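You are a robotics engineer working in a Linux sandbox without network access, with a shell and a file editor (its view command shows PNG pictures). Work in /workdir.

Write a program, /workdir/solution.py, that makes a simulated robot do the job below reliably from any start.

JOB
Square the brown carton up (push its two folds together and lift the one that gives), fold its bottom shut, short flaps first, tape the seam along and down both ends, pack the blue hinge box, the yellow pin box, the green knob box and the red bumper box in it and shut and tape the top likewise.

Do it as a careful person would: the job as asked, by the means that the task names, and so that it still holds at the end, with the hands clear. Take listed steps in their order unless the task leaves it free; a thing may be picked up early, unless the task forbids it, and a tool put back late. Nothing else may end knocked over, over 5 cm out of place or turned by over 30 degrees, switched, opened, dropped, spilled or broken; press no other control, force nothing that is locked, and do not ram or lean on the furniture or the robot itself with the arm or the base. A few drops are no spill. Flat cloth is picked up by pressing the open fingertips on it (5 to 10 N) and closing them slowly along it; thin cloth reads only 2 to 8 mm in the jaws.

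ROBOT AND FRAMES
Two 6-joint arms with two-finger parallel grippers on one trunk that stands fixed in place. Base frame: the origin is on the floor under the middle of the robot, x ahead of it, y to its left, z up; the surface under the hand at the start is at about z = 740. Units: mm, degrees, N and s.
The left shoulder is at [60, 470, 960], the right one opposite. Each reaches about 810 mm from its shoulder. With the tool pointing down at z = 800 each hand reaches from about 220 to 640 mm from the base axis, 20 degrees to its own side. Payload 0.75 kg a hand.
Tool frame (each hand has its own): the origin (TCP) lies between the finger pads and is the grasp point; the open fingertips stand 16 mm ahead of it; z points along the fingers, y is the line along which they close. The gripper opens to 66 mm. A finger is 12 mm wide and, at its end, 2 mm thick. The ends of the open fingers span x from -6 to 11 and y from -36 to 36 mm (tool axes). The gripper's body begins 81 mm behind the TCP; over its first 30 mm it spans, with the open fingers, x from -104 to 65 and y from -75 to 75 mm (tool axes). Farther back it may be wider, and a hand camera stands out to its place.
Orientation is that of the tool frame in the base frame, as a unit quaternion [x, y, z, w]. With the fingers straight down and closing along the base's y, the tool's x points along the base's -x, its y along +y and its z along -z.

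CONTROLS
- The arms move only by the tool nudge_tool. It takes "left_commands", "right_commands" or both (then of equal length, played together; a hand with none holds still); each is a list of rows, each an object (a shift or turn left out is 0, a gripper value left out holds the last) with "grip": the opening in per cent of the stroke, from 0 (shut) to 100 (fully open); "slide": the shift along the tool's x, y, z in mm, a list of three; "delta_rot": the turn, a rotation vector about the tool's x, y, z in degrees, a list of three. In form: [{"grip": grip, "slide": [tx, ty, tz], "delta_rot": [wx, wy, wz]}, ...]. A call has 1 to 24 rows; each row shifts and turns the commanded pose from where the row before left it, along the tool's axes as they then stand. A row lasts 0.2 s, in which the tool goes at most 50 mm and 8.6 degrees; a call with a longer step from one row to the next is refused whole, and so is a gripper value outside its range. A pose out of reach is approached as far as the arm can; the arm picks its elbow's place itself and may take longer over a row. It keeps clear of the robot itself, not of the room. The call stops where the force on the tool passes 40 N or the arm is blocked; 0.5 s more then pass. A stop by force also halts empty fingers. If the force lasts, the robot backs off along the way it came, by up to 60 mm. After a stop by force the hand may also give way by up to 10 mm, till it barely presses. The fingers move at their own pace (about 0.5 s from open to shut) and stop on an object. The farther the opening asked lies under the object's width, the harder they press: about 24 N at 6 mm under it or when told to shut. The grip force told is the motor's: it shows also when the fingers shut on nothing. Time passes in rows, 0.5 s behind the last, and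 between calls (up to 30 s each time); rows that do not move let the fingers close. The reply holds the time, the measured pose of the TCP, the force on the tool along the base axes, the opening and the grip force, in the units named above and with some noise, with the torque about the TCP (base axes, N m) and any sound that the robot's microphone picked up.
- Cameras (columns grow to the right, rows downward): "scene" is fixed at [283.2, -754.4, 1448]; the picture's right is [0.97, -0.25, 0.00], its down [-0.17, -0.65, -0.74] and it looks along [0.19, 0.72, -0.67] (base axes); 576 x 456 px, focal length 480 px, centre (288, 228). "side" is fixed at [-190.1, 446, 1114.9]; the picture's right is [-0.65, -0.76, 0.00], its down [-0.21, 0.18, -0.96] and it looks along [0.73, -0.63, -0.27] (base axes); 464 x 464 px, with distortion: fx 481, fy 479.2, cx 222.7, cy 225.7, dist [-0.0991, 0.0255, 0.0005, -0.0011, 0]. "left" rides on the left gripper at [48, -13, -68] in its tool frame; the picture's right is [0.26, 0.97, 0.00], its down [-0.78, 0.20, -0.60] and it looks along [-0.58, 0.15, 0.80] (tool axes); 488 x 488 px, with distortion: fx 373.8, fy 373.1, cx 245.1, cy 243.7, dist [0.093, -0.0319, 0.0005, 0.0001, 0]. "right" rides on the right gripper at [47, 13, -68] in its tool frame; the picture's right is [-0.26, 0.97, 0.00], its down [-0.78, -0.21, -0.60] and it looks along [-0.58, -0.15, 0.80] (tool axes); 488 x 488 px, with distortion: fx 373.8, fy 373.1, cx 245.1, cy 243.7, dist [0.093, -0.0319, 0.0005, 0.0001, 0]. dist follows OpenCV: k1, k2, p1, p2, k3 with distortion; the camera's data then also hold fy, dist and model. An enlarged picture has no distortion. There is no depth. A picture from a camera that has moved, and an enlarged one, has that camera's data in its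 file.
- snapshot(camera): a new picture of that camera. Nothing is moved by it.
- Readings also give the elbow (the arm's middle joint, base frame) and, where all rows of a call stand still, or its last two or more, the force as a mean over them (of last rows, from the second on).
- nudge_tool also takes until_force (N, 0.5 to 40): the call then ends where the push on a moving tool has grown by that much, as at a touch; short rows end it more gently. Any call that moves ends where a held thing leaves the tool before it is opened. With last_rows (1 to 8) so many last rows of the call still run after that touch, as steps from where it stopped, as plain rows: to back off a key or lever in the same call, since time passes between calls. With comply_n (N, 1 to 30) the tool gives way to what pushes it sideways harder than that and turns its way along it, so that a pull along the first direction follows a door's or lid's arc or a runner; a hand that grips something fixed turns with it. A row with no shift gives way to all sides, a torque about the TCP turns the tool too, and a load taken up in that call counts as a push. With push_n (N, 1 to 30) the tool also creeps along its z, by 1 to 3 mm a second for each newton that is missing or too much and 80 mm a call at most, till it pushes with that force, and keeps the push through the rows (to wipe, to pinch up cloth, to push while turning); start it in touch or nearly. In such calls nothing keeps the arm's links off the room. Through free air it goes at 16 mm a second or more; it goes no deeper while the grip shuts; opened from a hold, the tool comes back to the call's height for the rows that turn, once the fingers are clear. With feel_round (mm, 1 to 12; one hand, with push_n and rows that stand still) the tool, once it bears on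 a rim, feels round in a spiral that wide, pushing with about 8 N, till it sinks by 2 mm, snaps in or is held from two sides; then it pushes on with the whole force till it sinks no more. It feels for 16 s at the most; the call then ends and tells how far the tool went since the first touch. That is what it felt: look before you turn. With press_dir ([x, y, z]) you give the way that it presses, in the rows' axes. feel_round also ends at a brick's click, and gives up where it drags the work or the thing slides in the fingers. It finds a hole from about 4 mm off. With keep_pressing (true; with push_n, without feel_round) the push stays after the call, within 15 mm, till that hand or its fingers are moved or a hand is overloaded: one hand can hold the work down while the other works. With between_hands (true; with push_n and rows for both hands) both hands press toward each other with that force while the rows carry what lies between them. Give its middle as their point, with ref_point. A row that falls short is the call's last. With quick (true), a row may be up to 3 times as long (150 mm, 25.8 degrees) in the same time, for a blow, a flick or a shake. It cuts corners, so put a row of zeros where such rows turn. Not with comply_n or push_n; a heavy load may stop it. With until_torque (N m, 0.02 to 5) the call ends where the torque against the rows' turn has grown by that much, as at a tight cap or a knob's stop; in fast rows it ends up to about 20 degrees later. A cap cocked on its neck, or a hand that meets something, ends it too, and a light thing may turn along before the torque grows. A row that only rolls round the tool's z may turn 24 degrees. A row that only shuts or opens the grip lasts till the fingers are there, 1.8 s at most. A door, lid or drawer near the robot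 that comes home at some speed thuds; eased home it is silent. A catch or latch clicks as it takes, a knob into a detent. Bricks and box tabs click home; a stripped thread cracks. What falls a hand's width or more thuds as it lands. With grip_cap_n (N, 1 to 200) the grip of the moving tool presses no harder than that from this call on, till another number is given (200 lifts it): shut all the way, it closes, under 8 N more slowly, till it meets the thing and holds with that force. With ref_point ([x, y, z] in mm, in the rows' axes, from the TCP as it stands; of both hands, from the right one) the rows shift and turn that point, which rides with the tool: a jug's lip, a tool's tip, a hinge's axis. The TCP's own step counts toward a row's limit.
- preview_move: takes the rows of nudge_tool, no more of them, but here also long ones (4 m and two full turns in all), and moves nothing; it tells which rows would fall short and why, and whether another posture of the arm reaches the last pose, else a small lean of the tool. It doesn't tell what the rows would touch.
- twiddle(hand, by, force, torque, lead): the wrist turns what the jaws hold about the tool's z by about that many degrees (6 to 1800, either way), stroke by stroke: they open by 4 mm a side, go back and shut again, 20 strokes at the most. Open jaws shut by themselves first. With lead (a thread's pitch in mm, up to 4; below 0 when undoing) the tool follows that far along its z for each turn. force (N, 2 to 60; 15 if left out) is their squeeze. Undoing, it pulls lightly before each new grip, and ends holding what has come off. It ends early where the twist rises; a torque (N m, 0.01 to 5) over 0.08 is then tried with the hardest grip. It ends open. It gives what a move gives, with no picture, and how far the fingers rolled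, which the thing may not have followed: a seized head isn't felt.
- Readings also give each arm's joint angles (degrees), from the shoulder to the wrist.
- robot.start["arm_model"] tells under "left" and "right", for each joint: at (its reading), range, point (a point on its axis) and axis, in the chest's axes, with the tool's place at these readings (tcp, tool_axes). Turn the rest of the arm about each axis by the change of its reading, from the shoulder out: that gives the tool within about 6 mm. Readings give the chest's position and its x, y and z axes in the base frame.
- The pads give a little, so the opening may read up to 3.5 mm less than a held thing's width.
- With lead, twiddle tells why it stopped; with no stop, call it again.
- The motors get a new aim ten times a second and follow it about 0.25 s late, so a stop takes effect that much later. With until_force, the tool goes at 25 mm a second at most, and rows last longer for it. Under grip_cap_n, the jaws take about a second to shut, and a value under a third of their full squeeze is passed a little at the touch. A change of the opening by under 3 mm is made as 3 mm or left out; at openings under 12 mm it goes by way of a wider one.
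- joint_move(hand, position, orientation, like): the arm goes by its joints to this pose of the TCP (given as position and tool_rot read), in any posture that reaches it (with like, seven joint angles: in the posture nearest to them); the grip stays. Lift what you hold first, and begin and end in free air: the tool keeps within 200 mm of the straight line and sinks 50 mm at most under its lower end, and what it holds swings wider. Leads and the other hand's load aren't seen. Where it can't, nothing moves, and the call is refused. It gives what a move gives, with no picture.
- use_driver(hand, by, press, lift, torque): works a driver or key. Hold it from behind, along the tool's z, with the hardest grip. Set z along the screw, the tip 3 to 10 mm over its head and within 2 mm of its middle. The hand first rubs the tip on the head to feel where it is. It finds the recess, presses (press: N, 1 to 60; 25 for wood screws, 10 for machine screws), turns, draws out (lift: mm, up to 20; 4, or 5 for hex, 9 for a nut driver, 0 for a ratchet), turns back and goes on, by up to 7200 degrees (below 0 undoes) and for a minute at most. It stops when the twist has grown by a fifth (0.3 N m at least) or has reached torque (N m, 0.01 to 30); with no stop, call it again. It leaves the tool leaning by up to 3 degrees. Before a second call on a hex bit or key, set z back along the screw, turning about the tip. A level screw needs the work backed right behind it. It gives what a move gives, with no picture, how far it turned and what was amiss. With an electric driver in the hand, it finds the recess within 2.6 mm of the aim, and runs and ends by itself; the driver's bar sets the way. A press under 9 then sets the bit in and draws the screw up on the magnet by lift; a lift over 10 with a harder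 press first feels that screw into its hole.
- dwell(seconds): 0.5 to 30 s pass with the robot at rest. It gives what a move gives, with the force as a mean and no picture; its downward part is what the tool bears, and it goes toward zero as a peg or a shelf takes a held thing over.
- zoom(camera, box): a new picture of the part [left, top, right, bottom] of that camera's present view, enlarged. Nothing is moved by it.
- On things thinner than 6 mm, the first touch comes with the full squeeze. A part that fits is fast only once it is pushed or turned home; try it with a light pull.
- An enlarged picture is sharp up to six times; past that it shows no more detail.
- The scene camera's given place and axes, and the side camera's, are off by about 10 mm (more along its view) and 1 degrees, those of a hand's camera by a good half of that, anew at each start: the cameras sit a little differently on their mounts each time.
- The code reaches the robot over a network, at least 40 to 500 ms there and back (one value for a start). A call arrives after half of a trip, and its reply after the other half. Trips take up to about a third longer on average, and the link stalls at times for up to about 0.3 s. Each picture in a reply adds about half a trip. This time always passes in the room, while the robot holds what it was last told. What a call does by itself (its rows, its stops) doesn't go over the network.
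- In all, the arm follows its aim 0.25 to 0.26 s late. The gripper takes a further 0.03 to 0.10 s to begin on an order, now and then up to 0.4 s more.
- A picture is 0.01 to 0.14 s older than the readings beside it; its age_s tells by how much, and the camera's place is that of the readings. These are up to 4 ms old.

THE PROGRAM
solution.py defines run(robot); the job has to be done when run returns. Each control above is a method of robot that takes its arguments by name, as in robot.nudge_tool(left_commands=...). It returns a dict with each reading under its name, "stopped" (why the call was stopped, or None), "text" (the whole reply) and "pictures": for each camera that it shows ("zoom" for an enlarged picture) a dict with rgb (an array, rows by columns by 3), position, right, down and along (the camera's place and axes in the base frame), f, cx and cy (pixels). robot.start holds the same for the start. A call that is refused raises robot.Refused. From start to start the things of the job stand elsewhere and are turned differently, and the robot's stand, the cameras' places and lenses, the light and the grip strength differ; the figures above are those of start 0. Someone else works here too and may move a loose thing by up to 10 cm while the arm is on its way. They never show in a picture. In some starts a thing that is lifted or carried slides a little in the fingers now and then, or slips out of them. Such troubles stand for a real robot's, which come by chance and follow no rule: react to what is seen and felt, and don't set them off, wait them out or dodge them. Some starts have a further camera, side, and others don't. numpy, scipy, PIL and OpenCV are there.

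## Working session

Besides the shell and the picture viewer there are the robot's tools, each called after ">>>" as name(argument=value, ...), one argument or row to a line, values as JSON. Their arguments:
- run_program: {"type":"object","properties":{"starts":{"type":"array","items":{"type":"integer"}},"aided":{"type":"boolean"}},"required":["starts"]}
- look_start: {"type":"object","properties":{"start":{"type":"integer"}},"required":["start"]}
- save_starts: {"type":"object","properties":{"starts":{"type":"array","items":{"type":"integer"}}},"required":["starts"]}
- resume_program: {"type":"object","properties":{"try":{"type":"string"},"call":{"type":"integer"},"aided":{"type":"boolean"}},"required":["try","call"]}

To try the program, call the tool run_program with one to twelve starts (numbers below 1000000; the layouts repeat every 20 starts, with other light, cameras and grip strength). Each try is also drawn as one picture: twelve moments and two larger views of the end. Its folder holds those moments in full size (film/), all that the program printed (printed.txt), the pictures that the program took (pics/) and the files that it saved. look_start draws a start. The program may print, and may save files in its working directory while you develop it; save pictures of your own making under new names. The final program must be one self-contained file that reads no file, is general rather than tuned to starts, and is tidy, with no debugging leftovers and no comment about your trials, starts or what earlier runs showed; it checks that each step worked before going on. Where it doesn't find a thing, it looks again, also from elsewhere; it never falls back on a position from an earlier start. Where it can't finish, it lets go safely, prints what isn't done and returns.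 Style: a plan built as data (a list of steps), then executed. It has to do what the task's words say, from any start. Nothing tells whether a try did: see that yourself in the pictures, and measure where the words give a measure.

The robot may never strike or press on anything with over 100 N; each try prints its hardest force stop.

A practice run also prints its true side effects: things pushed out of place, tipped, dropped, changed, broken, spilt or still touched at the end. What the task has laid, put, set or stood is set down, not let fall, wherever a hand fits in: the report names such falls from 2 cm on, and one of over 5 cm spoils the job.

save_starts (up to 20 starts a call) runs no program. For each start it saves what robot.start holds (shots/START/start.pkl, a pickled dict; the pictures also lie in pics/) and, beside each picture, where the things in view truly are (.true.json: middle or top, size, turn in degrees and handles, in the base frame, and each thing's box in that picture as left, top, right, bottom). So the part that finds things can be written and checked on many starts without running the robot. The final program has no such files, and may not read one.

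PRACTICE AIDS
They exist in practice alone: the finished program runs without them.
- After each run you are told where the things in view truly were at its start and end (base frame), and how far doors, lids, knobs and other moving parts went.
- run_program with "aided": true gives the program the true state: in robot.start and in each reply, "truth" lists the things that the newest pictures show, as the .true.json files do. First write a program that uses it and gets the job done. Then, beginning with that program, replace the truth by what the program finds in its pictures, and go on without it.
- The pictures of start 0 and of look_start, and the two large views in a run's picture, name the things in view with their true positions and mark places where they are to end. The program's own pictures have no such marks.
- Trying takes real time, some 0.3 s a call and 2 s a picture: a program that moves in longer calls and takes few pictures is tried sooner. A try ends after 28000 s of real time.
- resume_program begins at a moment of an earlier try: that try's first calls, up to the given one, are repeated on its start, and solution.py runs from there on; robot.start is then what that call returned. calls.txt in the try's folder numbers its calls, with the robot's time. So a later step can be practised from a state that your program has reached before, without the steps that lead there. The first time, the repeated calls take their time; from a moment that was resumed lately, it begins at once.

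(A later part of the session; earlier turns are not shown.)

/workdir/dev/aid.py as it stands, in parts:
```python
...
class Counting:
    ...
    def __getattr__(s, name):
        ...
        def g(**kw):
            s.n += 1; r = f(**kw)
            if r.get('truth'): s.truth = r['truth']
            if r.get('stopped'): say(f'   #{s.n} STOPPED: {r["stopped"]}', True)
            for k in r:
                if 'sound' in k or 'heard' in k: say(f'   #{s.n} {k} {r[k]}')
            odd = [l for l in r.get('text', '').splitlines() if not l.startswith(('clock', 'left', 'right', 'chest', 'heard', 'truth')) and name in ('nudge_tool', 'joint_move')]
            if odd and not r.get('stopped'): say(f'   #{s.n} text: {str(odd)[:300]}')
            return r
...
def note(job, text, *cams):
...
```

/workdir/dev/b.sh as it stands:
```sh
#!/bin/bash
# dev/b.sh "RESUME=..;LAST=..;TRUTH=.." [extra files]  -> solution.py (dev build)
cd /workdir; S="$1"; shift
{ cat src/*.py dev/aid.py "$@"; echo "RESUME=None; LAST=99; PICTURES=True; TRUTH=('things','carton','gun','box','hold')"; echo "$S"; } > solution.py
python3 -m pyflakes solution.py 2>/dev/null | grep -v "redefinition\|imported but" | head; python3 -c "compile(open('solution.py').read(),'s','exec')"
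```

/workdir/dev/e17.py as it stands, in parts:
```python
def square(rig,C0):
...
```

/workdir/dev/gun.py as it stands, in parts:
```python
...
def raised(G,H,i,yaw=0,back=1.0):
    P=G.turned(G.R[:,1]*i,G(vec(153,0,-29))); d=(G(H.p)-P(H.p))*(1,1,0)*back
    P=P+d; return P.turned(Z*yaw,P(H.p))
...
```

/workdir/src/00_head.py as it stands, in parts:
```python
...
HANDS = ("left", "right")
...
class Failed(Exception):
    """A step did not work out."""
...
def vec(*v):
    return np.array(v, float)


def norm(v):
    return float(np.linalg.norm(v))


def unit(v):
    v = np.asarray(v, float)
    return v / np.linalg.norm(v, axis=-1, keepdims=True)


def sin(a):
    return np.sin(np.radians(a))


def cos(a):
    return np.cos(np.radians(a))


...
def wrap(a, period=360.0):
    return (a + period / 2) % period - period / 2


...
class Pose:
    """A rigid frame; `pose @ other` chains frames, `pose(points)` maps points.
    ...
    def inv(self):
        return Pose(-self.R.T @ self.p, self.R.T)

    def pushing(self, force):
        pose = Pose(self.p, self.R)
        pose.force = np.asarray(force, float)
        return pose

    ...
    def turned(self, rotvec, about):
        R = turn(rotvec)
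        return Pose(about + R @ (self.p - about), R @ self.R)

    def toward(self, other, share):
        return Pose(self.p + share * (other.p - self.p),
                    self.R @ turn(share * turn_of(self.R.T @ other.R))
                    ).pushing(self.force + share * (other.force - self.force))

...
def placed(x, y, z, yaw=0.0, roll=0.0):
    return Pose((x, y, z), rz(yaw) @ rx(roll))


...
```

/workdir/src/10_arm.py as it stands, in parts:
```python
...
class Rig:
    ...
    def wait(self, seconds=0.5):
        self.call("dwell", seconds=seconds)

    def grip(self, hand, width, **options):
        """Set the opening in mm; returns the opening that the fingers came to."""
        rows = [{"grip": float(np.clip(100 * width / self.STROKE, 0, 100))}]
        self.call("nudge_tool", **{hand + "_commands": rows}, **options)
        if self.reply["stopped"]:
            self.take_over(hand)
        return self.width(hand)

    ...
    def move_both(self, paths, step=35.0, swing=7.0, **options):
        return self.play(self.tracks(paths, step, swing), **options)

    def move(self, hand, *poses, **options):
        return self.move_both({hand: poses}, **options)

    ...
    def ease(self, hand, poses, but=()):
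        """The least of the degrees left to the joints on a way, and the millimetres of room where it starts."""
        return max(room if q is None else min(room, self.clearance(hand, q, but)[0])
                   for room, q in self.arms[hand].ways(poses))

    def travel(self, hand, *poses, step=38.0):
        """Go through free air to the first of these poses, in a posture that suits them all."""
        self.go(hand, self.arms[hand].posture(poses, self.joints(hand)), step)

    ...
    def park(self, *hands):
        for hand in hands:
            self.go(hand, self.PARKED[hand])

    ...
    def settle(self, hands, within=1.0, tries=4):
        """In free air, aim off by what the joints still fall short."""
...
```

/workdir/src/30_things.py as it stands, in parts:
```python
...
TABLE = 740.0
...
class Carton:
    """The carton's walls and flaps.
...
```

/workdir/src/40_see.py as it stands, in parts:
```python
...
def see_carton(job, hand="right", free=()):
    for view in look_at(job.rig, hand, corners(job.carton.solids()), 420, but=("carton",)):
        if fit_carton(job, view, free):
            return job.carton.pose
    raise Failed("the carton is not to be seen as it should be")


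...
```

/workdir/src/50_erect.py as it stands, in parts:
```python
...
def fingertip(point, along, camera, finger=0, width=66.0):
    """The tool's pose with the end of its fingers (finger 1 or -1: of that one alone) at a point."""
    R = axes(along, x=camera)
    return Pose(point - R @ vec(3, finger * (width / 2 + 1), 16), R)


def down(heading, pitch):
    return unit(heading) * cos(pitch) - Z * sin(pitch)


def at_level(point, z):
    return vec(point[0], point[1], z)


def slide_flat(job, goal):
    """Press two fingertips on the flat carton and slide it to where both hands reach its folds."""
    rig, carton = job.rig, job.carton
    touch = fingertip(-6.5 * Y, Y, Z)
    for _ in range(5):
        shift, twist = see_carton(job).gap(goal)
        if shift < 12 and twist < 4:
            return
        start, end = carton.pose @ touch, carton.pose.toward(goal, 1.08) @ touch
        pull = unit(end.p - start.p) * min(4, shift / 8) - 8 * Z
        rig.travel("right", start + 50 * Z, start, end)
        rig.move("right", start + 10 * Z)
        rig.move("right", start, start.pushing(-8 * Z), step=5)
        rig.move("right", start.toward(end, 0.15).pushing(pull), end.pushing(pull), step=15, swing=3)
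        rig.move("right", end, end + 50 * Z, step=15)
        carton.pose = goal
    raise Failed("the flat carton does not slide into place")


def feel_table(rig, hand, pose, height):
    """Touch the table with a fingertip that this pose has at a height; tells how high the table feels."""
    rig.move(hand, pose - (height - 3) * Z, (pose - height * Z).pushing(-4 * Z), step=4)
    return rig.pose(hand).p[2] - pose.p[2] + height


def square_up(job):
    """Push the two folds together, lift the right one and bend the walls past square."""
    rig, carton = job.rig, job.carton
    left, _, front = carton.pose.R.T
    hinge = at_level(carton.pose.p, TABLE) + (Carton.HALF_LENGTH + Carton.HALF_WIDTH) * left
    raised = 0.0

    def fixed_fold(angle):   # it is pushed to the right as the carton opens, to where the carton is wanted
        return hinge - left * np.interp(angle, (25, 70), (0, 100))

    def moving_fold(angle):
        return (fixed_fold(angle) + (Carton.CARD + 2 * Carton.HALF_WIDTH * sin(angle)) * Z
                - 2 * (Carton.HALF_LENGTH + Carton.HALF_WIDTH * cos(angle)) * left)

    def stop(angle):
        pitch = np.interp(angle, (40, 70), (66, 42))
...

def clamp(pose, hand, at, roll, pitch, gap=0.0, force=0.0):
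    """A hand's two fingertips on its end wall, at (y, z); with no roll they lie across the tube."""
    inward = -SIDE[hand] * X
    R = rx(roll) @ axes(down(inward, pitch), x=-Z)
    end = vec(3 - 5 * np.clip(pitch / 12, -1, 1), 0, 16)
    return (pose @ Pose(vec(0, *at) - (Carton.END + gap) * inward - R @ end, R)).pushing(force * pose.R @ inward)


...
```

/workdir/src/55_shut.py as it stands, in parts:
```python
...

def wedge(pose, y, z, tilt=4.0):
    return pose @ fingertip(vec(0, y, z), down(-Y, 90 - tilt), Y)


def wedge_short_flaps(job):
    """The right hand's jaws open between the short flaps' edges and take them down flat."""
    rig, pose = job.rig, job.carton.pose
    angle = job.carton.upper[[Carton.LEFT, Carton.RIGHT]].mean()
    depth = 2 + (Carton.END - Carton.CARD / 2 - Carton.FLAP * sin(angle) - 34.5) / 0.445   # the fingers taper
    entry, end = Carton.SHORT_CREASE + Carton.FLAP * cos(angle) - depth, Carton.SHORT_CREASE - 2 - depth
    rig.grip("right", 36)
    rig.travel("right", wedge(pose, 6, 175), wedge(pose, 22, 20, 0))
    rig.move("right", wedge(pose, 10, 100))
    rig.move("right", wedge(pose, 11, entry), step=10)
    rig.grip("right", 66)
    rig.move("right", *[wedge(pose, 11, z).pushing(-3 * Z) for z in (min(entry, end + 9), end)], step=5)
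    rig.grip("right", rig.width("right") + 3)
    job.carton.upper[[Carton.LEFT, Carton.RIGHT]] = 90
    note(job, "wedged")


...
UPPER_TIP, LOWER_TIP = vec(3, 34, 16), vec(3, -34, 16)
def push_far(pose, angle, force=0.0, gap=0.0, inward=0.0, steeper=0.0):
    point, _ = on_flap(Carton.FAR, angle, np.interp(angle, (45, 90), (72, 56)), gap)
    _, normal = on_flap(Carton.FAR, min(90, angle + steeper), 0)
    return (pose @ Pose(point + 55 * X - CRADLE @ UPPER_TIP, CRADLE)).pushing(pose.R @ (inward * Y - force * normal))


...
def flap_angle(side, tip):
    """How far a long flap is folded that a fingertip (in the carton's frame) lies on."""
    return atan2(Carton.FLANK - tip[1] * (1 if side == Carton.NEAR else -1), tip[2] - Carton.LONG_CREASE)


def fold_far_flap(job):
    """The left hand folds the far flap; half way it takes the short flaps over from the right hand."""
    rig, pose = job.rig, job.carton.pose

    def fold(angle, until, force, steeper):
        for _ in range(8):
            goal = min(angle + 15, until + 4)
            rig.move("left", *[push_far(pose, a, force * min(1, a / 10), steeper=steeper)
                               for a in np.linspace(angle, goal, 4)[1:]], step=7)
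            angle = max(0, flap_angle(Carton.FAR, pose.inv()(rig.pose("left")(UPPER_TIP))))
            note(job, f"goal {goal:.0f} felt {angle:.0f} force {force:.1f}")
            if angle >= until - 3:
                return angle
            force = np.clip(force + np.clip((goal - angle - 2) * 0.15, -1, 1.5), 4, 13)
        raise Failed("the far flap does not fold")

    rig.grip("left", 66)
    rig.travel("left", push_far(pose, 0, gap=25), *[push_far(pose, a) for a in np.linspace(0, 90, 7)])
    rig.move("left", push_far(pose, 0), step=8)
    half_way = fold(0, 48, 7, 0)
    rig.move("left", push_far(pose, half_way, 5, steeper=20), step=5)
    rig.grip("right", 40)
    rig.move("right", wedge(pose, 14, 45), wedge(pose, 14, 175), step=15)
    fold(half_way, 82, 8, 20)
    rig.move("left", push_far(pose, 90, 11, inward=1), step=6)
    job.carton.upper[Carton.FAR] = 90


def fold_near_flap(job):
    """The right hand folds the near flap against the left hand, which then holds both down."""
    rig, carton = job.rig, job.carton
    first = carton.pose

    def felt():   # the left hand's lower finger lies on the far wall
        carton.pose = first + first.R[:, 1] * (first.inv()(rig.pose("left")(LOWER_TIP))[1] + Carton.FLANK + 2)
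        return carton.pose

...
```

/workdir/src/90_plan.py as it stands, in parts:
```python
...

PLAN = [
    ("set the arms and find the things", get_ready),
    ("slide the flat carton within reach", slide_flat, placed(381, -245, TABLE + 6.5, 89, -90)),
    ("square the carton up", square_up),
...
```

```bash
cd /workdir; python3 - <<'E'
p='src/50_erect.py'; s=open(p).read()
a=s.index('def slide_flat'); b=s.index('def feel_table')
s=s[:a]+'''def slide_flat(job, goal):
    """Press two fingertips on the flat carton and slide it."""
    rig, carton = job.rig, job.carton
    start, end = [pose @ fingertip(-6.5 * Y, Y, Z) for pose in (carton.pose, carton.pose.toward(goal, 1.08))]
    pull = unit(end.p - start.p) * min(4, norm(end.p - start.p) / 8) - 8 * Z
    rig.travel("right", start + 50 * Z, start, end)
    rig.move("right", start + 10 * Z)
    rig.move("right", start, start.pushing(-8 * Z), step=5)
    rig.move("right", start.toward(end, 0.15).pushing(pull), end.pushing(pull), step=15, swing=3)
    rig.move("right", end, end + 50 * Z, step=15)
    carton.pose = goal


def turn_flat(job, angle):
    """Push one end of the flat carton's near edge, so that it turns by about this angle."""
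    rig, pose = job.rig, job.carton.pose
    end, front = -np.sign(angle), pose.R[:, 2]
    edge = at_level(pose(vec(170 * end, 0, Carton.RIM + 6)), TABLE + 1)
    touches = [fingertip(edge, down(front, pitch), camera * front) for pitch in (90, 75) for camera in (1, -1)]
    stroke = -270 * sin(abs(angle)) * front
    touch = max(touches, key=lambda t: min(20, rig.ease("right", [t + 12 * front, t + stroke], but=("carton", "table"))))
    rig.grip("right", 0)
    rig.travel("right", touch + 12 * front + 50 * Z, touch, touch + stroke)
    rig.move("right", touch + 12 * front, (touch + stroke).pushing(-front), step=8)
    rig.move("right", touch + stroke + 10 * front, touch + stroke + 10 * front + 50 * Z, step=15)
    job.carton.pose = pose.turned(angle * Z, pose(-100 * end * X))


def bring_flat(job, goal):
    """Bring the flat carton to where both hands reach its folds."""
    for _ in range(8):
        pose = see_carton(job)
        angle, roomy = wrap(goal.yaw - pose.yaw), goal.p + 42 * X
        if abs(angle) <= 3.5 and norm(goal.p - pose.p) < 10:
            return
        if abs(angle) <= 3.5 or abs(angle) < 5 and norm(goal.p - pose.p) > 25:
            slide_flat(job, goal)
        elif norm((roomy - pose.p) / (22 + 2.5 * max(0, 14 - abs(angle)), 45, 45)) < 1:
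            turn_flat(job, angle)
        else:
            slide_flat(job, Pose(roomy, pose.toward(goal, 0.2).R))
    raise Failed("the flat carton does not slide into place")


'''+s[b:]
open(p,'w').write(s)
p='src/90_plan.py'; s=open(p).read()
s=s.replace('slide_flat, placed(381, -245, TABLE + 6.5, 89, -90)','bring_flat, placed(381, -245, TABLE + 6.5, 90, -90)')
open(p,'w').write(s)
E
for s in 5 10 16 0; do python3 dev/dry.py $s "LAST=4" | awk 'NR>1&&NR<5'; done; dev/b.sh "RESUME='073_start5/01'"
```

```text
1 slide the flat carton within rea r: n103 m13 s30 c27 ; 1s
2 square the carton up             l: n83 m6 s30 c6 yello; r: n129 m17 s38 c35 ; 0s
3 stand it bottom up               l: n97 m10 s1 c27 ; r: n74 m9 s89 c1 gun; 1s
1 slide the flat carton within rea r: n119 m15 s41 c38 ; 1s
2 square the carton up             l: n83 m6 s30 c2 yello; r: n129 m17 s38 c35 ; 1s
3 stand it bottom up               l: n97 m10 s1 c14 yello; r: n74 m9 s89 c1 gun; 1s
1 slide the flat carton within rea r: n142 m18 s41 c21 stand; 1s
2 square the carton up             l: n83 m6 s30 c-3 yello; r: n129 m17 s38 c35 ; 1s
3 stand it bottom up               l: n97 m10 s1 c5 yello; r: n74 m9 s89 c1 gun; 1s
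1 slide the flat carton within rea r: n100 m17 s31 c26 ; 1s
2 square the carton up             l: n83 m6 s30 c2 yello; r: n129 m17 s38 c35 ; 1s
3 stand it bottom up               l: n97 m10 s1 c14 yello; r: n74 m9 s89 c1 gun; 1s
```

>>> resume_program(
  try="073_start5",
  call=43,
  aided=true,
)

```text
start 5: the program ran to its end; ended at 224 s after 69 calls; force stops 0; side effects: none; picture: runs/074_start5/film.png
truly, at the start (base frame, mm): brown carton middle [431.0, -179.0, 742.0], turned -107.0 degrees; blue hinge box middle [412.0, 192.0, 769.0], turned -97.0 degrees; brown carton inside top [388.0, -166.0, 828.0], turned -107.0 degrees; yellow pin box middle [397.0, 78.0, 764.0], turned -97.0 degrees; green knob box middle [502.0, 181.0, 769.0], turned -97.0 degrees; red bumper box middle [487.0, 66.0, 761.0], turned -97.0 degrees; brown carton left bottom flap middle [356.0, -119.0, 749.0], turned to 0.0 degrees (shut 90.0, open 0.0); brown carton front bottom flap middle [341.0, -151.0, 742.0], turned to 0.0 degrees (shut 90.0, open 0.0); spares board middle [450.0, 132.0, 744.0], turned -97.0 degrees; brown carton left wall middle [441.0, -146.0, 749.0], turned to 2.0 degrees (shut 90.0, open 0.0); brown carton back bottom flap middle [291.0, -314.0, 752.0], turned to 0.0 degrees (shut 90.0, open 0.0); brown carton back wall middle [381.0, -342.0, 752.0], turned to 178.0 degrees (shut 90.0, open 0.0); brown carton left top flap middle [527.0, -173.0, 749.0], turned to 0.0 degrees (shut 90.0, open 0.0); brown carton right bottom flap middle [284.0, -348.0, 745.0], turned to -0.0 degrees (shut 90.0, open 0.0); brown carton front top flap middle [521.0, -207.0, 742.0], turned to 0.0 degrees (shut 90.0, open 0.0); brown carton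 right wall middle [370.0, -375.0, 745.0], turned to 2.0 degrees (shut 90.0, open 0.0)
truly, at the end (base frame, mm): brown carton middle [383.0, -141.0, 742.0], turned -89.0 degrees; blue hinge box middle [412.0, 192.0, 769.0], turned -97.0 degrees; brown carton inside top [338.0, -141.0, 828.0], turned -89.0 degrees; yellow pin box middle [397.0, 78.0, 764.0], turned -97.0 degrees; green knob box middle [502.0, 181.0, 769.0], turned -97.0 degrees; red bumper box middle [487.0, 66.0, 761.0], turned -97.0 degrees; brown carton left wall middle [382.0, -105.0, 749.0], turned to 2.0 degrees (shut 90.0, open 0.0); spares board middle [450.0, 132.0, 744.0], turned -97.0 degrees; brown carton left top flap middle [472.0, -105.0, 749.0], turned to 0.0 degrees (shut 90.0, open 0.0); brown carton left bottom flap middle [293.0, -106.0, 748.0], turned to 0.3 degrees (shut 90.0, open 0.0); brown carton front top flap middle [477.0, -140.0, 742.0], turned to 0.0 degrees (shut 90.0, open 0.0); brown carton front bottom flap middle [289.0, -141.0, 742.0], turned to 0.0 degrees (shut 90.0, open 0.0); brown carton back wall middle [384.0, -310.0, 752.0], turned to 178.0 degrees (shut 90.0, open 0.0); brown carton back top flap middle [478.0, -310.0, 752.0], turned to 0.0 degrees (shut 90.0, open 0.0); brown carton back bottom flap middle [291.0, -311.0, 751.0], turned to 0.4 degrees (shut 90.0, open 0.0); brown carton right bottom flap middle [295.0, -346.0, 745.0], turned to -0.1 degrees (shut 90.0, open 0.0)
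truly, parts that move: brown carton left bottom flap turns from 90 (shut) to 0 (open) degrees: 0 at the start, 0 to 0.3 on the way, 0.3 at the end; brown carton front bottom flap turns from 90 (shut) to 0 (open) degrees: 0 at the start, 0 to 0 on the way, 0 at the end; brown carton left wall turns from 90 (shut) to 0 (open) degrees: 2 at the start, 2 to 2 on the way, 2 at the end; brown carton back bottom flap turns from 90 (shut) to 0 (open) degrees: 0 at the start, 0 to 0.4 on the way, 0.4 at the end; brown carton back wall turns from 90 (shut) to 0 (open) degrees: 178 at the start, 178 to 178 on the way, 178 at the end; brown carton left top flap turns from 90 (shut) to 0 (open) degrees: 0 at the start, 0 to 0 on the way, 0 at the end; brown carton right bottom flap turns from 90 (shut) to 0 (open) degrees: -0 at the start, -0.1 to -0 on the way, -0.1 at the end; brown carton front top flap turns from 90 (shut) to 0 (open) degrees: 0 at the start, 0 to 0 on the way, 0 at the end
FAILED 2 square the carton up at #112: the carton does not stay square
```

```bash
cd /workdir; cat runs/074_start5/notes.txt
```

```text
== 1 slide the flat carton within reach
#46 see carton Re[1,-1,0] f[-2,0,-1] w66 | d[0,0,0] r[0,0,0] k88 u[0,0,0,0]
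#54 see carton Re[0,-4,-2] f[1,1,0] w66 | d[37,0,7] r[0,-7,0] k88 u[0,0,0,0]
#62 see carton Re[1,-1,0] f[0,0,1] w66 | d[-6,0,0] r[0,1,0] k88 u[0,0,0,0]
#71 see carton Re[0,1,1] f[2,2,-3] w66 | d[0,0,-1] r[0,-5,0] k88 u[0,0,0,0]
#79 see carton Re[2,-3,-1] f[-3,-3,3] w66 | d[0,0,0] r[0,2,0] k88 u[0,0,0,0]
#88 see carton Re[2,0,-2] f[-4,-2,5] w66 | d[-1,0,0] r[0,0,0] k88 u[0,0,0,0]
-- 02.ck call 89 69s [381,-246,747] yaw90 k88 u[0,0,0,0]
== 2 square the carton up
#94 table felt -1.6 Le[-3,0,4] f[0,0,1] w0 Re[-2,0,-2] f[-1,0,-1] w66 | d[0,0,0] r[0,0,0] k88 u[0,0,0,0]
#101 opening Le[-17,-14,7] f[0,0,-2] w0 Re[-3,13,-1] f[-1,-1,5] w66 | d[29,0,0] r[0,-1,0] k88 u[0,0,0,0]
#107 overbent Le[-1,0,-1] f[0,1,3] w0 Re[1,-4,-7] f[-2,-1,0] w66 | d[20,0,-2] r[0,-1,0] k88 u[0,0,0,0]
#112 see carton Le[-1,0,0] f[0,0,3] w0 Re[-3,2,-2] f[-3,-3,6] w66 | d[35,81,-2] r[0,-1,0] k88 u[0,0,0,0]
FAILED 2 square the carton up at #112: the carton does not stay square
#112 failed Le[-1,0,0] f[0,0,3] w0 Re[-3,2,-2] f[-3,-3,6] w66 | d[0,0,0] r[0,0,0] k88 u[0,0,0,0]
```

```bash
cd /workdir; python3 - <<'E'
p='src/50_erect.py'; s=open(p).read()
s=s.replace("stroke = -270 * sin(abs(angle)) * front","stroke = (3 - 185 * sin(abs(angle))) * front")
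s=s.replace("job.carton.pose = pose.turned(angle * Z, pose(-100 * end * X))","job.carton.pose = pose.turned(angle * Z, pose(-30 * X))")
a=s.index('def feel_table'); b=s.index('def clamp')
s=s[:a]+'''class Folds:
    """The two hands at the flat carton's folds, as the angle between its walls opens from 2 degrees."""

    def __init__(self, job):
        self.rig, pose = job.rig, job.carton.pose
        self.left, _, self.front = pose.R.T
        self.hinge = at_level(pose.p, TABLE) + self.left * (Carton.HALF_LENGTH + Carton.HALF_WIDTH * sin(job.carton.skew))
        self.raised = dict.fromkeys(HANDS, 0.0)   # how much too high each hand feels the table

    def low_fold(self, angle):
        """It is pushed to the right as the carton opens, to where both hands can clamp the tube."""
        return self.hinge - self.left * np.interp(angle, (25, 70), (0, 100))

    def high_fold(self, angle):
        return (self.low_fold(angle) + (Carton.CARD + 2 * Carton.HALF_WIDTH * sin(angle)) * Z
                - 2 * (Carton.HALF_LENGTH + Carton.HALF_WIDTH * cos(angle)) * self.left)

    def stop(self, angle, out=0.0, up=0.0):
        point = self.low_fold(angle) + (1 + out) * self.left + (0.8 + self.raised["left"] + up) * Z
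        return fingertip(point, down(-self.left, np.interp(angle, (40, 70), (66, 42))), self.front, 1, 2)

    def lift(self, angle, out=0.0, up=0.0):
        point = self.high_fold(angle) - out * self.left + (self.raised["right"] + up) * Z
        return fingertip(point, down(self.left, 70), self.front, -1)

    def feel_table(self):
        """The folds only give where they are pushed within 2 mm of their creases."""
        rig, height = self.rig, self.high_fold(2)[2] - TABLE - 0.4

        def touch(up):
            return {"left": self.stop(2, 12, up), "right": self.lift(2, 14, up - height)}

        rig.grip("left", 0)
        rig.travel("left", touch(60)["left"], self.stop(2), self.stop(97))
        rig.travel("right", touch(60)["right"], self.lift(2), self.lift(90), self.lift(134))
        rig.move_both({h: [pose] for h, pose in touch(10).items()}, step=15)
        rig.move_both({h: [pose, pose.pushing(-6 * Z)] for h, pose in touch(-2).items()}, step=4)
        self.raised = {h: rig.pose(h).p[2] - pose.p[2] for h, pose in touch(0).items()}

    def squeeze(self, angles, forces):
        paths = {"left": [], "right": []}
        for angle, force in zip(angles, forces):
            push = (force * unit(self.low_fold(angle) + Carton.CARD * Z - self.high_fold(angle))
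                    - np.interp(angle, (70, 90), (0, 3)) * Z)
            paths["left"].append(self.stop(angle).pushing(-(push @ self.left) * self.left - 4.5 * Z))
            paths["right"].append(self.lift(angle).pushing(push))
        self.rig.move_both(paths, step=6)

    def span(self):
        return norm(self.rig.pose("left")(vec(3, 2, 16)) - self.rig.pose("right")(vec(3, -34, 16)))

    def open(self, angle, force):
        """Squeeze and lift; True if the folds came as much nearer to each other as they must."""
        self.rig.move_both({"left": [self.stop(angle, 10).pushing(-3 * Z)], "right": [self.lift(angle, 10)]}, step=5)
        self.rig.settle(["right"], 0.8)
        self.squeeze((angle, angle), (4, force))
        before = self.span()
        angles = np.linspace(angle, max(angle + 5, 36), 8)[1:]
        forces = np.interp(angles, (12, 25, 50), (force, 10, 7))
        self.squeeze(angles, forces)
        nearer = np.diff([norm(self.high_fold(a) - self.low_fold(a)) for a in (angles[-1], angle)])[0]
        note(self.job, f"opening: nearer {before - self.span():.1f} of {nearer:.1f} raised {self.raised}")
        if abs(before - self.span() - nearer) < 10:
            return True
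        self.squeeze(np.r_[angles[::-1], angle], np.r_[forces[::-1], 0])
        self.rig.move_both({"left": [self.stop(angle, 10), self.stop(angle, 10, 60)],
                            "right": [self.lift(angle, 10), self.lift(angle, 10, 60)]}, step=15)
        return False

    def overbend(self, until):
        """The walls spring back by some 45 degrees, so they are held that far past square for a while."""
        rig, left = self.rig, self.left
        self.squeeze((42, 48, 55, 62, 70, 80, 90, 97), [7.5] + [7] * 7)
        rig.move("right", self.lift(97).pushing(2 * left - 8 * Z))
        rig.move("left", self.stop(97, 10), self.stop(97, 40, 60), self.stop(97, 150, 150))
        rig.move("right", *[self.lift(a).pushing(np.interp(a, (97, 125), (2, 0)) * left
                                                 - np.interp(a, (97, 125), (8, 5)) * Z)
                            for a in np.linspace(97, until, 9)], step=10)
        rig.wait(4)
        note(self.job, "overbent")
        rig.move("right", *[self.lift(a).pushing(-np.interp(a, (88, 135), (0, 5)) * Z) for a in np.linspace(until, 88, 10)],
                 self.lift(88, 30, 10), self.lift(88, 100, 60), step=10)


def square_up(job, place):
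    """Push the two folds together, lift the right one and bend the walls past square."""
    carton = job.carton
    for higher, force in ((0, 18), (-2, 22), (2, 22), (0, 26)):
        bring_flat(job, place)
        folds = Folds(job)
        folds.job = job
        folds.feel_table()
        folds.raised["right"] += higher
        if folds.open(90 - carton.skew, force):
            break
        job.rig.park("left")
    else:
        raise Failed("the carton does not open")
    folds.overbend(134)
    carton.pose = Pose(folds.low_fold(90) - Carton.HALF_LENGTH * folds.left + Carton.FLANK * Z, carton.pose.R)
    carton.skew = 0.0
    see_carton(job, free=("skew",))
    if abs(carton.skew) > 15:
        raise Failed("the carton does not stay square")


'''+s[b:]
open(p,'w').write(s)
p='src/90_plan.py'; s=open(p).read()
s=s.replace('''    ("slide the flat carton within reach", bring_flat, placed(381, -245, TABLE + 6.5, 90, -90)),
    ("square the carton up", square_up),
''','''    ("slide the flat carton within reach", bring_flat, FLAT_PLACE),
    ("square the carton up", square_up, FLAT_PLACE),
''').replace('PLAN = [','FLAT_PLACE = placed(381, -245, TABLE + 6.5, 90, -90)\nPLAN = [')
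open(p,'w').write(s)
E
python3 dev/dry.py 5 "LAST=4" | awk 'NR>1&&NR<5'; dev/b.sh "RESUME='074_start5/02'"
```

```text
1 slide the flat carton within rea r: n98 m14 s30 c27 ; 1s
2 square the carton up             r: n131 m17 s38 c34 ; l: n90 m6 s30 c3 yello; 1s
3 stand it bottom up               l: n96 m10 s1 c27 ; r: n73 m9 s89 c1 gun; 1s
```

>>> resume_program(
  try="074_start5",
  call=89,
  aided=true,
)

```text
start 5: the program ran to its end; ended at 394 s after 112 calls; force stops 1, the hardest at 40 N; side effects: none; picture: runs/075_start5/film.png
truly, at the start (base frame, mm): brown carton middle [431.0, -179.0, 742.0], turned -107.0 degrees; blue hinge box middle [412.0, 192.0, 769.0], turned -97.0 degrees; brown carton inside top [388.0, -166.0, 828.0], turned -107.0 degrees; yellow pin box middle [397.0, 78.0, 764.0], turned -97.0 degrees; green knob box middle [502.0, 181.0, 769.0], turned -97.0 degrees; red bumper box middle [487.0, 66.0, 761.0], turned -97.0 degrees; brown carton left bottom flap middle [356.0, -119.0, 749.0], turned to 0.0 degrees (shut 90.0, open 0.0); brown carton front bottom flap middle [341.0, -151.0, 742.0], turned to 0.0 degrees (shut 90.0, open 0.0); spares board middle [450.0, 132.0, 744.0], turned -97.0 degrees; brown carton left wall middle [441.0, -146.0, 749.0], turned to 2.0 degrees (shut 90.0, open 0.0); brown carton back bottom flap middle [291.0, -314.0, 752.0], turned to 0.0 degrees (shut 90.0, open 0.0); brown carton back wall middle [381.0, -342.0, 752.0], turned to 178.0 degrees (shut 90.0, open 0.0); brown carton left top flap middle [527.0, -173.0, 749.0], turned to 0.0 degrees (shut 90.0, open 0.0); brown carton right bottom flap middle [284.0, -348.0, 745.0], turned to -0.0 degrees (shut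 90.0, open 0.0); brown carton front top flap middle [521.0, -207.0, 742.0], turned to 0.0 degrees (shut 90.0, open 0.0); brown carton right wall middle [370.0, -375.0, 745.0], turned to 2.0 degrees (shut 90.0, open 0.0)
truly, at the end (base frame, mm): brown carton middle [436.0, -324.0, 876.0], turned 21.0 degrees; blue hinge box middle [412.0, 192.0, 769.0], turned -97.0 degrees; brown carton inside top [405.0, -243.0, 921.0], turned 21.0 degrees; yellow pin box middle [397.0, 78.0, 764.0], turned -97.0 degrees; green knob box middle [502.0, 181.0, 769.0], turned -97.0 degrees; red bumper box middle [487.0, 66.0, 761.0], turned -97.0 degrees; brown carton back wall middle [380.0, -160.0, 876.0], turned to 92.3 degrees (shut 90.0, open 0.0); brown carton back bottom flap middle [384.0, -170.0, 969.0], turned to 15.1 degrees (shut 90.0, open 0.0); brown carton back top flap middle [381.0, -160.0, 783.0], turned to 0.4 degrees (shut 90.0, open 0.0); brown carton left bottom flap middle [333.0, -272.0, 936.0], turned to 72.7 degrees (shut 90.0, open 0.0); brown carton left wall middle [294.0, -285.0, 876.0], turned to 87.7 degrees (shut 90.0, open 0.0); brown carton right bottom flap middle [481.0, -212.0, 923.0], turned to 90.5 degrees (shut 90.0, open 0.0); brown carton left top flap middle [294.0, -285.0, 787.0], turned to 0.0 degrees (shut 90.0, open 0.0); brown carton right wall middle [522.0, -199.0, 876.0], turned to 87.7 degrees (shut 90.0, open 0.0); brown carton front bottom flap middle [436.0, -325.0, 970.0], turned to -0.6 degrees (shut 90.0, open 0.0); brown carton right top flap middle [522.0, -199.0, 787.0], turned to -0.0 degrees (shut 90.0, open 0.0)
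truly, parts that move: brown carton left bottom flap turns from 90 (shut) to 0 (open) degrees: 0 at the start, 0 to 124.5 on the way, 72.7 at the end; brown carton front bottom flap turns from 90 (shut) to 0 (open) degrees: 0 at the start, -0.6 to 0.9 on the way, -0.6 at the end; brown carton left wall turns from 90 (shut) to 0 (open) degrees: 2 at the start, 2 to 134.4 on the way, 87.7 at the end; brown carton back bottom flap turns from 90 (shut) to 0 (open) degrees: 0 at the start, 0 to 47.9 on the way, 15.1 at the end; brown carton back wall turns from 90 (shut) to 0 (open) degrees: 178 at the start, 45.6 to 178 on the way, 92.3 at the end; brown carton left top flap turns from 90 (shut) to 0 (open) degrees: 0 at the start, 0 to 0 on the way, 0 at the end; brown carton right bottom flap turns from 90 (shut) to 0 (open) degrees: -0 at the start, -0.1 to 124.4 on the way, 90.5 at the end; brown carton front top flap turns from 90 (shut) to 0 (open) degrees: 0 at the start, 0 to 2.4 on the way, 0.8 at the end
   #105 STOPPED: stopped in row 14 (left hand): the force on the tool passed its limit at 40 N (the readings are from after the stop); the commanded pose is now the measured one
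FAILED 8 fold the bottom's near flap at #201: the long flaps do not lie flat
```

```bash
cd /workdir; cat runs/075_start5/notes.txt
```

```text
== 2 square the carton up
#92 see carton Re[1,-1,-3] f[-2,-1,5] w66 | d[0,0,0] r[0,0,0] k88 u[0,0,0,0]
#104 opening: nearer 15.9 of 18.6 raised {'left': np.float64(-3.686621641634588),'right': np.float64(-3.753646090510074)} Le[8,11,0] f[3,-17,-11] w0 Re[1,4,-1] f[-1,5,1] w66 | d[0,-47,-4] r[0,2,0] k54 u[0,0,0,0]
   #105 STOPPED: stopped in row 14 (left hand): the force on the tool passed its limit at 40 N (the readings are from after the stop); the commanded pose is now the measured one
   #106 text: ['stops so far: 1,the hardest at 40 N']
   #107 text: ['stops so far: 1,the hardest at 40 N']
   #108 text: ['stops so far: 1,the hardest at 40 N']
#109 overbent Le[1,-1,13] f[3,-5,-8] w0 Re[-1,3,2] f[-1,-2,-2] w66 | d[51,-57,0] r[0,1,0] k-44 u[0,0,0,0]
   #110 text: ['stops so far: 1,the hardest at 40 N']
   #111 text: ['stops so far: 1,the hardest at 40 N']
   #112 text: ['stops so far: 1,the hardest at 40 N']
#114 see carton Le[1,0,14] f[4,-6,-8] w0 Re[-4,2,2] f[-1,-1,-1] w66 | d[1,0,2] r[0,1,0] k3 u[0,1,0,0]
-- 03.ck call 115 66s [379,-260,829] yaw88 k3 u[0,1,0,0]
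== 3 stand it bottom up
   #116 text: ['stops so far: 1,the hardest at 40 N']
   #117 text: ['stops so far: 1,the hardest at 40 N']
   #118 text: ['stops so far: 1,the hardest at 40 N']
   #119 text: ['stops so far: 1,the hardest at 40 N']
   #120 text: ['stops so far: 1,the hardest at 40 N']
   #121 text: ['stops so far: 1,the hardest at 40 N']
   #122 text: ['stops so far: 1,the hardest at 40 N']
   #123 text: ['stops so far: 1,the hardest at 40 N']
   #124 text: ['stops so far: 1,the hardest at 40 N']
#124 clamped Le[6,3,4] f[0,-1,-1] w65 Re[4,-2,5] f[-2,0,-5] w66 | d[3,0,-3] r[0,0,0] k0 u[0,1,0,0]
   #125 text: ['stops so far: 1,the hardest at 40 N']
#125 lifted Le[2,2,-4] f[-2,2,-1] w66 Re[2,-2,5] f[0,1,-5] w66 | d[21,-81,2] r[18,0,2] k2 u[0,1,0,0]
   #126 text: ['stops so far: 1,the hardest at 40 N']
#126 over Le[3,2,2] f[2,-4,0] w66 Re[4,-2,6] f[0,1,-4] w66 | d[92,-67,0] r[89,0,3] k0 u[0,1,0,0]
   #127 text: ['stops so far: 1,the hardest at 40 N']
   #128 text: ['stops so far: 1,the hardest at 40 N']
   #129 text: ['stops so far: 1,the hardest at 40 N']
   #130 text: ['stops so far: 1,the hardest at 40 N']
   #131 text: ['stops so far: 1,the hardest at 40 N']
#133 see carton Re[-2,-2,6] f[6,4,-6] w66 | d[3,-3,0] r[0,0,0] k0 u[0,1,0,0]
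-- 04.ck call 134 40s [388,-167,876] yaw90 k0 u[0,1,0,0]
== 4 fold the bottom's short flaps
   #135 text: ['stops so far: 1,the hardest at 40 N']
   #136 text: ['stops so far: 1,the hardest at 40 N']
   #137 text: ['stops so far: 1,the hardest at 40 N']
   #138 text: ['stops so far: 1,the hardest at 40 N']
   #139 text: ['stops so far: 1,the hardest at 40 N']
   #140 text: ['stops so far: 1,the hardest at 40 N']
#141 overbent Le[1,0,2] f[1,0,-4] w0 Re[0,-1,2] f[-1,-2,-3] w0 | d[2,2,0] r[0,0,0] k1 u[124,1,124,0]
   #142 text: ['stops so far: 1,the hardest at 40 N']
   #143 text: ['stops so far: 1,the hardest at 40 N']
   #144 text: ['stops so far: 1,the hardest at 40 N']
   #145 text: ['stops so far: 1,the hardest at 40 N']
#147 see carton Re[-2,0,3] f[1,1,-3] w66 | d[2,1,0] r[0,0,0] k1 u[73,1,72,0]
-- 05.ck call 148 39s [387,-165,876] yaw91 k1 u[73,1,72,0]
== 5 turn the carton for taping
   #149 text: ['stops so far: 1,the hardest at 40 N']
   #150 text: ['stops so far: 1,the hardest at 40 N']
   #151 text: ['stops so far: 1,the hardest at 40 N']
   #152 text: ['stops so far: 1,the hardest at 40 N']
   #153 text: ['stops so far: 1,the hardest at 40 N']
#153 pinched Re[-1,1,1] f[-2,-2,1] w3 | d[0,0,0] r[0,0,0] k1 u[73,0,72,0]
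   #154 text: ['stops so far: 1,the hardest at 40 N']
   #155 text: ['stops so far: 1,the hardest at 40 N']
   #156 text: ['stops so far: 1,the hardest at 40 N']
   #157 text: ['stops so far: 1,the hardest at 40 N']
   #158 text: ['stops so far: 1,the hardest at 40 N']
#160 see carton Re[0,-1,4] f[1,1,-6] w66 | d[-7,-4,0] r[0,0,0] k2 u[73,-1,72,0]
-- 06.ck call 161 26s [392,-188,876] yaw130 k2 u[73,-1,72,0]
== 6 hold the bottom's short flaps flat
   #162 text: ['stops so far: 1,the hardest at 40 N']
   #163 text: ['stops so far: 1,the hardest at 40 N']
   #164 text: ['stops so far: 1,the hardest at 40 N']
   #165 text: ['stops so far: 1,the hardest at 40 N']
   #166 text: ['stops so far: 1,the hardest at 40 N']
   #167 text: ['stops so far: 1,the hardest at 40 N']
   #168 text: ['stops so far: 1,the hardest at 40 N']
#168 wedged Re[0,1,3] f[-1,-2,-4] w58 | d[1,-1,0] r[0,0,0] k2 u[91,-1,89,0]
-- 07.ck call 169 14s [392,-186,876] yaw129 k2 u[92,-1,90,0]
== 7 fold the bottom's far flap
   #170 text: ['stops so far: 1,the hardest at 40 N']
   #171 text: ['stops so far: 1,the hardest at 40 N']
   #172 text: ['stops so far: 1,the hardest at 40 N']
   #173 text: ['stops so far: 1,the hardest at 40 N']
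#173 goal 15 felt 20 force 7.0 Le[-5,-3,-2] f[-7,1,0] w65 Re[-2,-1,1] f[3,2,-5] w58 | d[1,2,1] r[-1,0,1] k2 u[94,-1,91,18]
   #174 text: ['stops so far: 1,the hardest at 40 N']
#174 goal 35 felt 34 force 6.0 Le[1,1,-1] f[-3,-5,-2] w65 Re[-2,-2,0] f[3,2,-4] w58 | d[0,3,0] r[0,0,0] k2 u[93,-1,91,33]
   #175 text: ['stops so far: 1,the hardest at 40 N']
#175 goal 49 felt 48 force 5.8 Le[1,1,-1] f[-1,-6,-8] w66 Re[-2,-2,0] f[2,2,-4] w58 | d[1,3,0] r[0,0,0] k2 u[94,-1,91,47]
   #176 text: ['stops so far: 1,the hardest at 40 N']
   #177 text: ['stops so far: 1,the hardest at 40 N']
   #178 text: ['stops so far: 1,the hardest at 40 N']
   #179 text: ['stops so far: 1,the hardest at 40 N']
#179 goal 63 felt 78 force 8.0 Le[-9,1,-18] f[1,-2,1] w66 Re[1,-3,5] f[0,1,-3] w39 | d[-1,50,0] r[0,0,13] k2 u[74,-1,88,17]
   #180 text: ['stops so far: 1,the hardest at 40 N']
#180 goal 86 felt 90 force 7.0 Le[-7,-1,-6] f[4,-5,-6] w66 Re[1,-2,5] f[-1,1,-4] w39 | d[-2,53,0] r[0,0,14] k2 u[74,-1,88,17]
   #181 text: ['stops so far: 1,the hardest at 40 N']
-- 08.ck call 182 34s [352,-224,876] yaw143 k2 u[74,-1,88,17]
== 8 fold the bottom's near flap
   #183 text: ['stops so far: 1,the hardest at 40 N']
   #184 text: ['stops so far: 1,the hardest at 40 N']
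   #185 text: ['stops so far: 1,the hardest at 40 N']
   #186 text: ['stops so far: 1,the hardest at 40 N']
#186 goal 15 felt 34 force 6.0 Le[-36,-8,-29] f[0,-1,-2] w66 Re[1,3,1] f[1,1,-3] w66 | d[-2,36,0] r[0,0,19] k2 u[74,-1,88,17]
   #187 text: ['stops so far: 1,the hardest at 40 N']
#187 goal 49 felt 42 force 5.0 Le[-27,-3,-31] f[-2,5,3] w66 Re[-1,1,0] f[0,0,-3] w66 | d[-3,36,0] r[0,0,22] k2 u[74,-1,88,17]
   #188 text: ['stops so far: 1,the hardest at 40 N']
#188 goal 57 felt 53 force 5.4 Le[-22,-1,-30] f[-2,4,1] w66 Re[-1,0,1] f[0,0,-5] w66 | d[-5,32,3] r[2,0,25] k2 u[74,-1,88,16]
   #189 text: ['stops so far: 1,the hardest at 40 N']
#189 goal 68 felt 64 force 5.5 Le[-18,1,-30] f[-1,3,-3] w66 Re[-1,0,1] f[-1,-1,-4] w66 | d[-7,31,6] r[4,1,28] k2 u[73,-1,88,15]
   #190 text: ['stops so far: 1,the hardest at 40 N']
#190 goal 79 felt 77 force 5.6 Le[-16,3,-31] f[0,1,-2] w66 Re[-2,0,0] f[0,0,-4] w66 | d[-8,31,8] r[5,1,29] k2 u[73,-1,88,15]
   #191 text: ['stops so far: 1,the hardest at 40 N']
#191 goal 90 felt 88 force 5.5 Le[-15,3,-30] f[-1,3,-3] w66 Re[-2,1,-1] f[-1,-1,-3] w66 | d[-16,16,0] r[0,0,40] k2 u[73,-1,88,15]
   #192 text: ['stops so far: 1,the hardest at 40 N']
   #193 text: ['stops so far: 1,the hardest at 40 N']
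#193 left off Le[-1,0,-1] f[1,-1,1] w66 Re[-4,-1,-10] f[-2,-2,-5] w66 | d[-18,19,0] r[0,0,41] k2 u[73,-1,93,15]
   #194 text: ['stops so far: 1,the hardest at 40 N']
   #195 text: ['stops so far: 1,the hardest at 40 N']
   #196 text: ['stops so far: 1,the hardest at 40 N']
   #197 text: ['stops so far: 1,the hardest at 40 N']
   #198 text: ['stops so far: 1,the hardest at 40 N']
   #199 text: ['stops so far: 1,the hardest at 40 N']
#201 see carton Le[-7,12,-50] f[0,0,-4] w66 Re[-2,0,6] f[1,1,-3] w66 | d[-52,12,0] r[0,0,71] k2 u[73,-1,90,15]
FAILED 8 fold the bottom's near flap at #201: the long flaps do not lie flat
#201 failed Le[-7,12,-50] f[0,0,-4] w66 Re[-2,0,6] f[1,1,-3] w66 | d[0,0,0] r[0,0,0] k2 u[73,-1,90,15]
```

```bash
cd /workdir; python3 - <<'E'
p='dev/aid.py'; s=open(p).read()
s=s.replace("'heard', 'truth'))","'heard', 'truth', 'stops so far'))")
open(p,'w').write(s)
p='src/50_erect.py'; s=open(p).read()
s=s.replace('''        point = self.low_fold(angle) + (1 + out) * self.left + (0.8 + self.raised["left"] + up) * Z
''','''        up = up + self.raised["left"] + np.interp(angle, (20, 45), (2.5, 7))
        point = self.low_fold(angle) + (1 + out) * self.left + up * Z
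''')
s=s.replace('''            return {"left": self.stop(2, 12, up), "right"''','''            return {"left": self.stop(2, 12, up - 1.7), "right"''')
s=s.replace('''            paths["left"].append(self.stop(angle).pushing(-(push @ self.left) * self.left - 4.5 * Z))
''','''            press = np.interp(angle, (20, 45), (4, 1))
            paths["left"].append(self.stop(angle).pushing(-(push @ self.left) * self.left - press * Z))
''')
s=s.replace('''point = self.high_fold(angle) - out * self.left + (self.raised["right"] + up) * Z''','''point = self.high_fold(angle) - out * self.left + (self.raised["right"] + up) * Z''')
s=s.replace('''        self.raised = {h: rig.pose(h).p[2] - pose.p[2] for h, pose in touch(0).items()}
''','''        note(self.job, "touch firm")
        rig.move_both({h: [pose.pushing(-3 * Z)] for h, pose in touch(-1).items()}, step=4)
        note(self.job, "touch light")
        self.raised = {h: rig.pose(h).p[2] - pose.p[2] for h, pose in touch(0).items()}
''')
s=s.replace("raised {self.raised}","raised {np.array(list(self.raised.values()))}")
open(p,'w').write(s)
p='src/55_shut.py'; s=open(p).read()
s=s.replace('''    rig.move("right", wedge(pose, 10, 100))
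    rig.move("right", wedge(pose, 11, entry), step=10)
    rig.grip("right", 66)
    rig.move("right", *[wedge(pose, 11, z).pushing(-3 * Z) for z in (min(entry, end + 9), end)], step=5)
''','''    rig.move("right", wedge(pose, 13, 100))
    rig.settle(["right"], 1.5)
    rig.move("right", wedge(pose, 14, entry), step=10)
    rig.grip("right", 66)
    rig.move("right", *[wedge(pose, 14, z, tilt).pushing(-3 * Z) for z, tilt in ((min(entry, end + 9), 0), (end, 3))],
             step=5)
''').replace("def wedge(pose, y, z, tilt=4.0)","def wedge(pose, y, z, tilt=0.0)").replace("wedge(pose, 6, 175), wedge(pose, 22, 20, 0)","wedge(pose, 10, 175), wedge(pose, 14, 20)")
a=s.index('    """The left hand folds the far flap'); b=s.index('def fold_near_flap')
s=s[:a]+'''    """The left hand folds the far flap, which takes the short flaps over from the right hand.

    The right hand also keeps the carton from sliding, so it stays in for as long as the flap gets past it.
    """
    rig, pose = job.rig, job.carton.pose

    def fold(angle, give_up):
        force = 7.0
        for _ in range(10):
            goal = min(angle + 14, 88)
            rig.move("left", *[push_far(pose, a, force * min(1, a / 10), steeper=np.interp(a, (45, 70), (0, 20)))
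                               for a in np.linspace(angle, goal, 4)[1:]], step=7)
            angle = max(0, flap_angle(Carton.FAR, pose.inv()(rig.pose("left")(UPPER_TIP))))
            note(job, f"goal {goal:.0f} felt {angle:.0f} force {force:.1f}")
            if angle >= 80 or give_up < angle < goal - 9:
                return angle
            force = np.clip(force + np.clip((goal - angle - 2) * 0.15, -1, 1.5), 4, 13)
        raise Failed("the far flap does not fold")

    rig.grip("left", 66)
    rig.travel("left", push_far(pose, 0, gap=25), *[push_far(pose, a) for a in np.linspace(0, 90, 7)])
    rig.move("left", push_far(pose, 0), step=8)
    angle = fold(0, give_up=57)
    rig.move("left", push_far(pose, min(90, angle + 6), 8, steeper=25), step=5)
    rig.grip("right", 40)
    rig.move("right", wedge(pose, 17, 50), wedge(pose, 14, 175), step=15)
    note(job, "wedge out", "right")
    if angle < 80:
        fold(angle, give_up=90)
    rig.move("left", push_far(pose, 90, 11, inward=1), step=6)
    job.carton.upper[Carton.FAR] = 90
    see_carton(job, free=("long flaps",))
    job.carton.pose = pose


'''+s[b:]
open(p,'w').write(s)
E
python3 dev/dry.py 5 "LAST=9" | awk 'NR>2'; dev/b.sh "RESUME='075_start5/06'"
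```

```text
2 square the carton up             r: n132 m17 s38 c35 ; l: n91 m7 s30 c3 yello; 1s
3 stand it bottom up               l: n96 m10 s1 c27 ; r: n73 m9 s89 c1 gun; 1s
4 fold the bottom's short flaps    l: n77 m21 s45 c99 ; r: n56 m33 s51 c99 ; 0s
5 turn the carton for taping       r: n56 m33 s78 c99 ; 0s
6 hold the bottom's short flaps fl r: n25 m31 s65 c99 ; 0s
7 fold the bottom's far flap       l: n58 m33 s1 c17 stand; r: n30 m29 s68 c32 ; 0s
8 fold the bottom's near flap      r: n82 m29 s74 c43 ; l: n63 m22 s3 c32 ; 1s
ran to the end 172 [406, -260, 747] yaw73 k88 u[0, 0, 0, 0]
```

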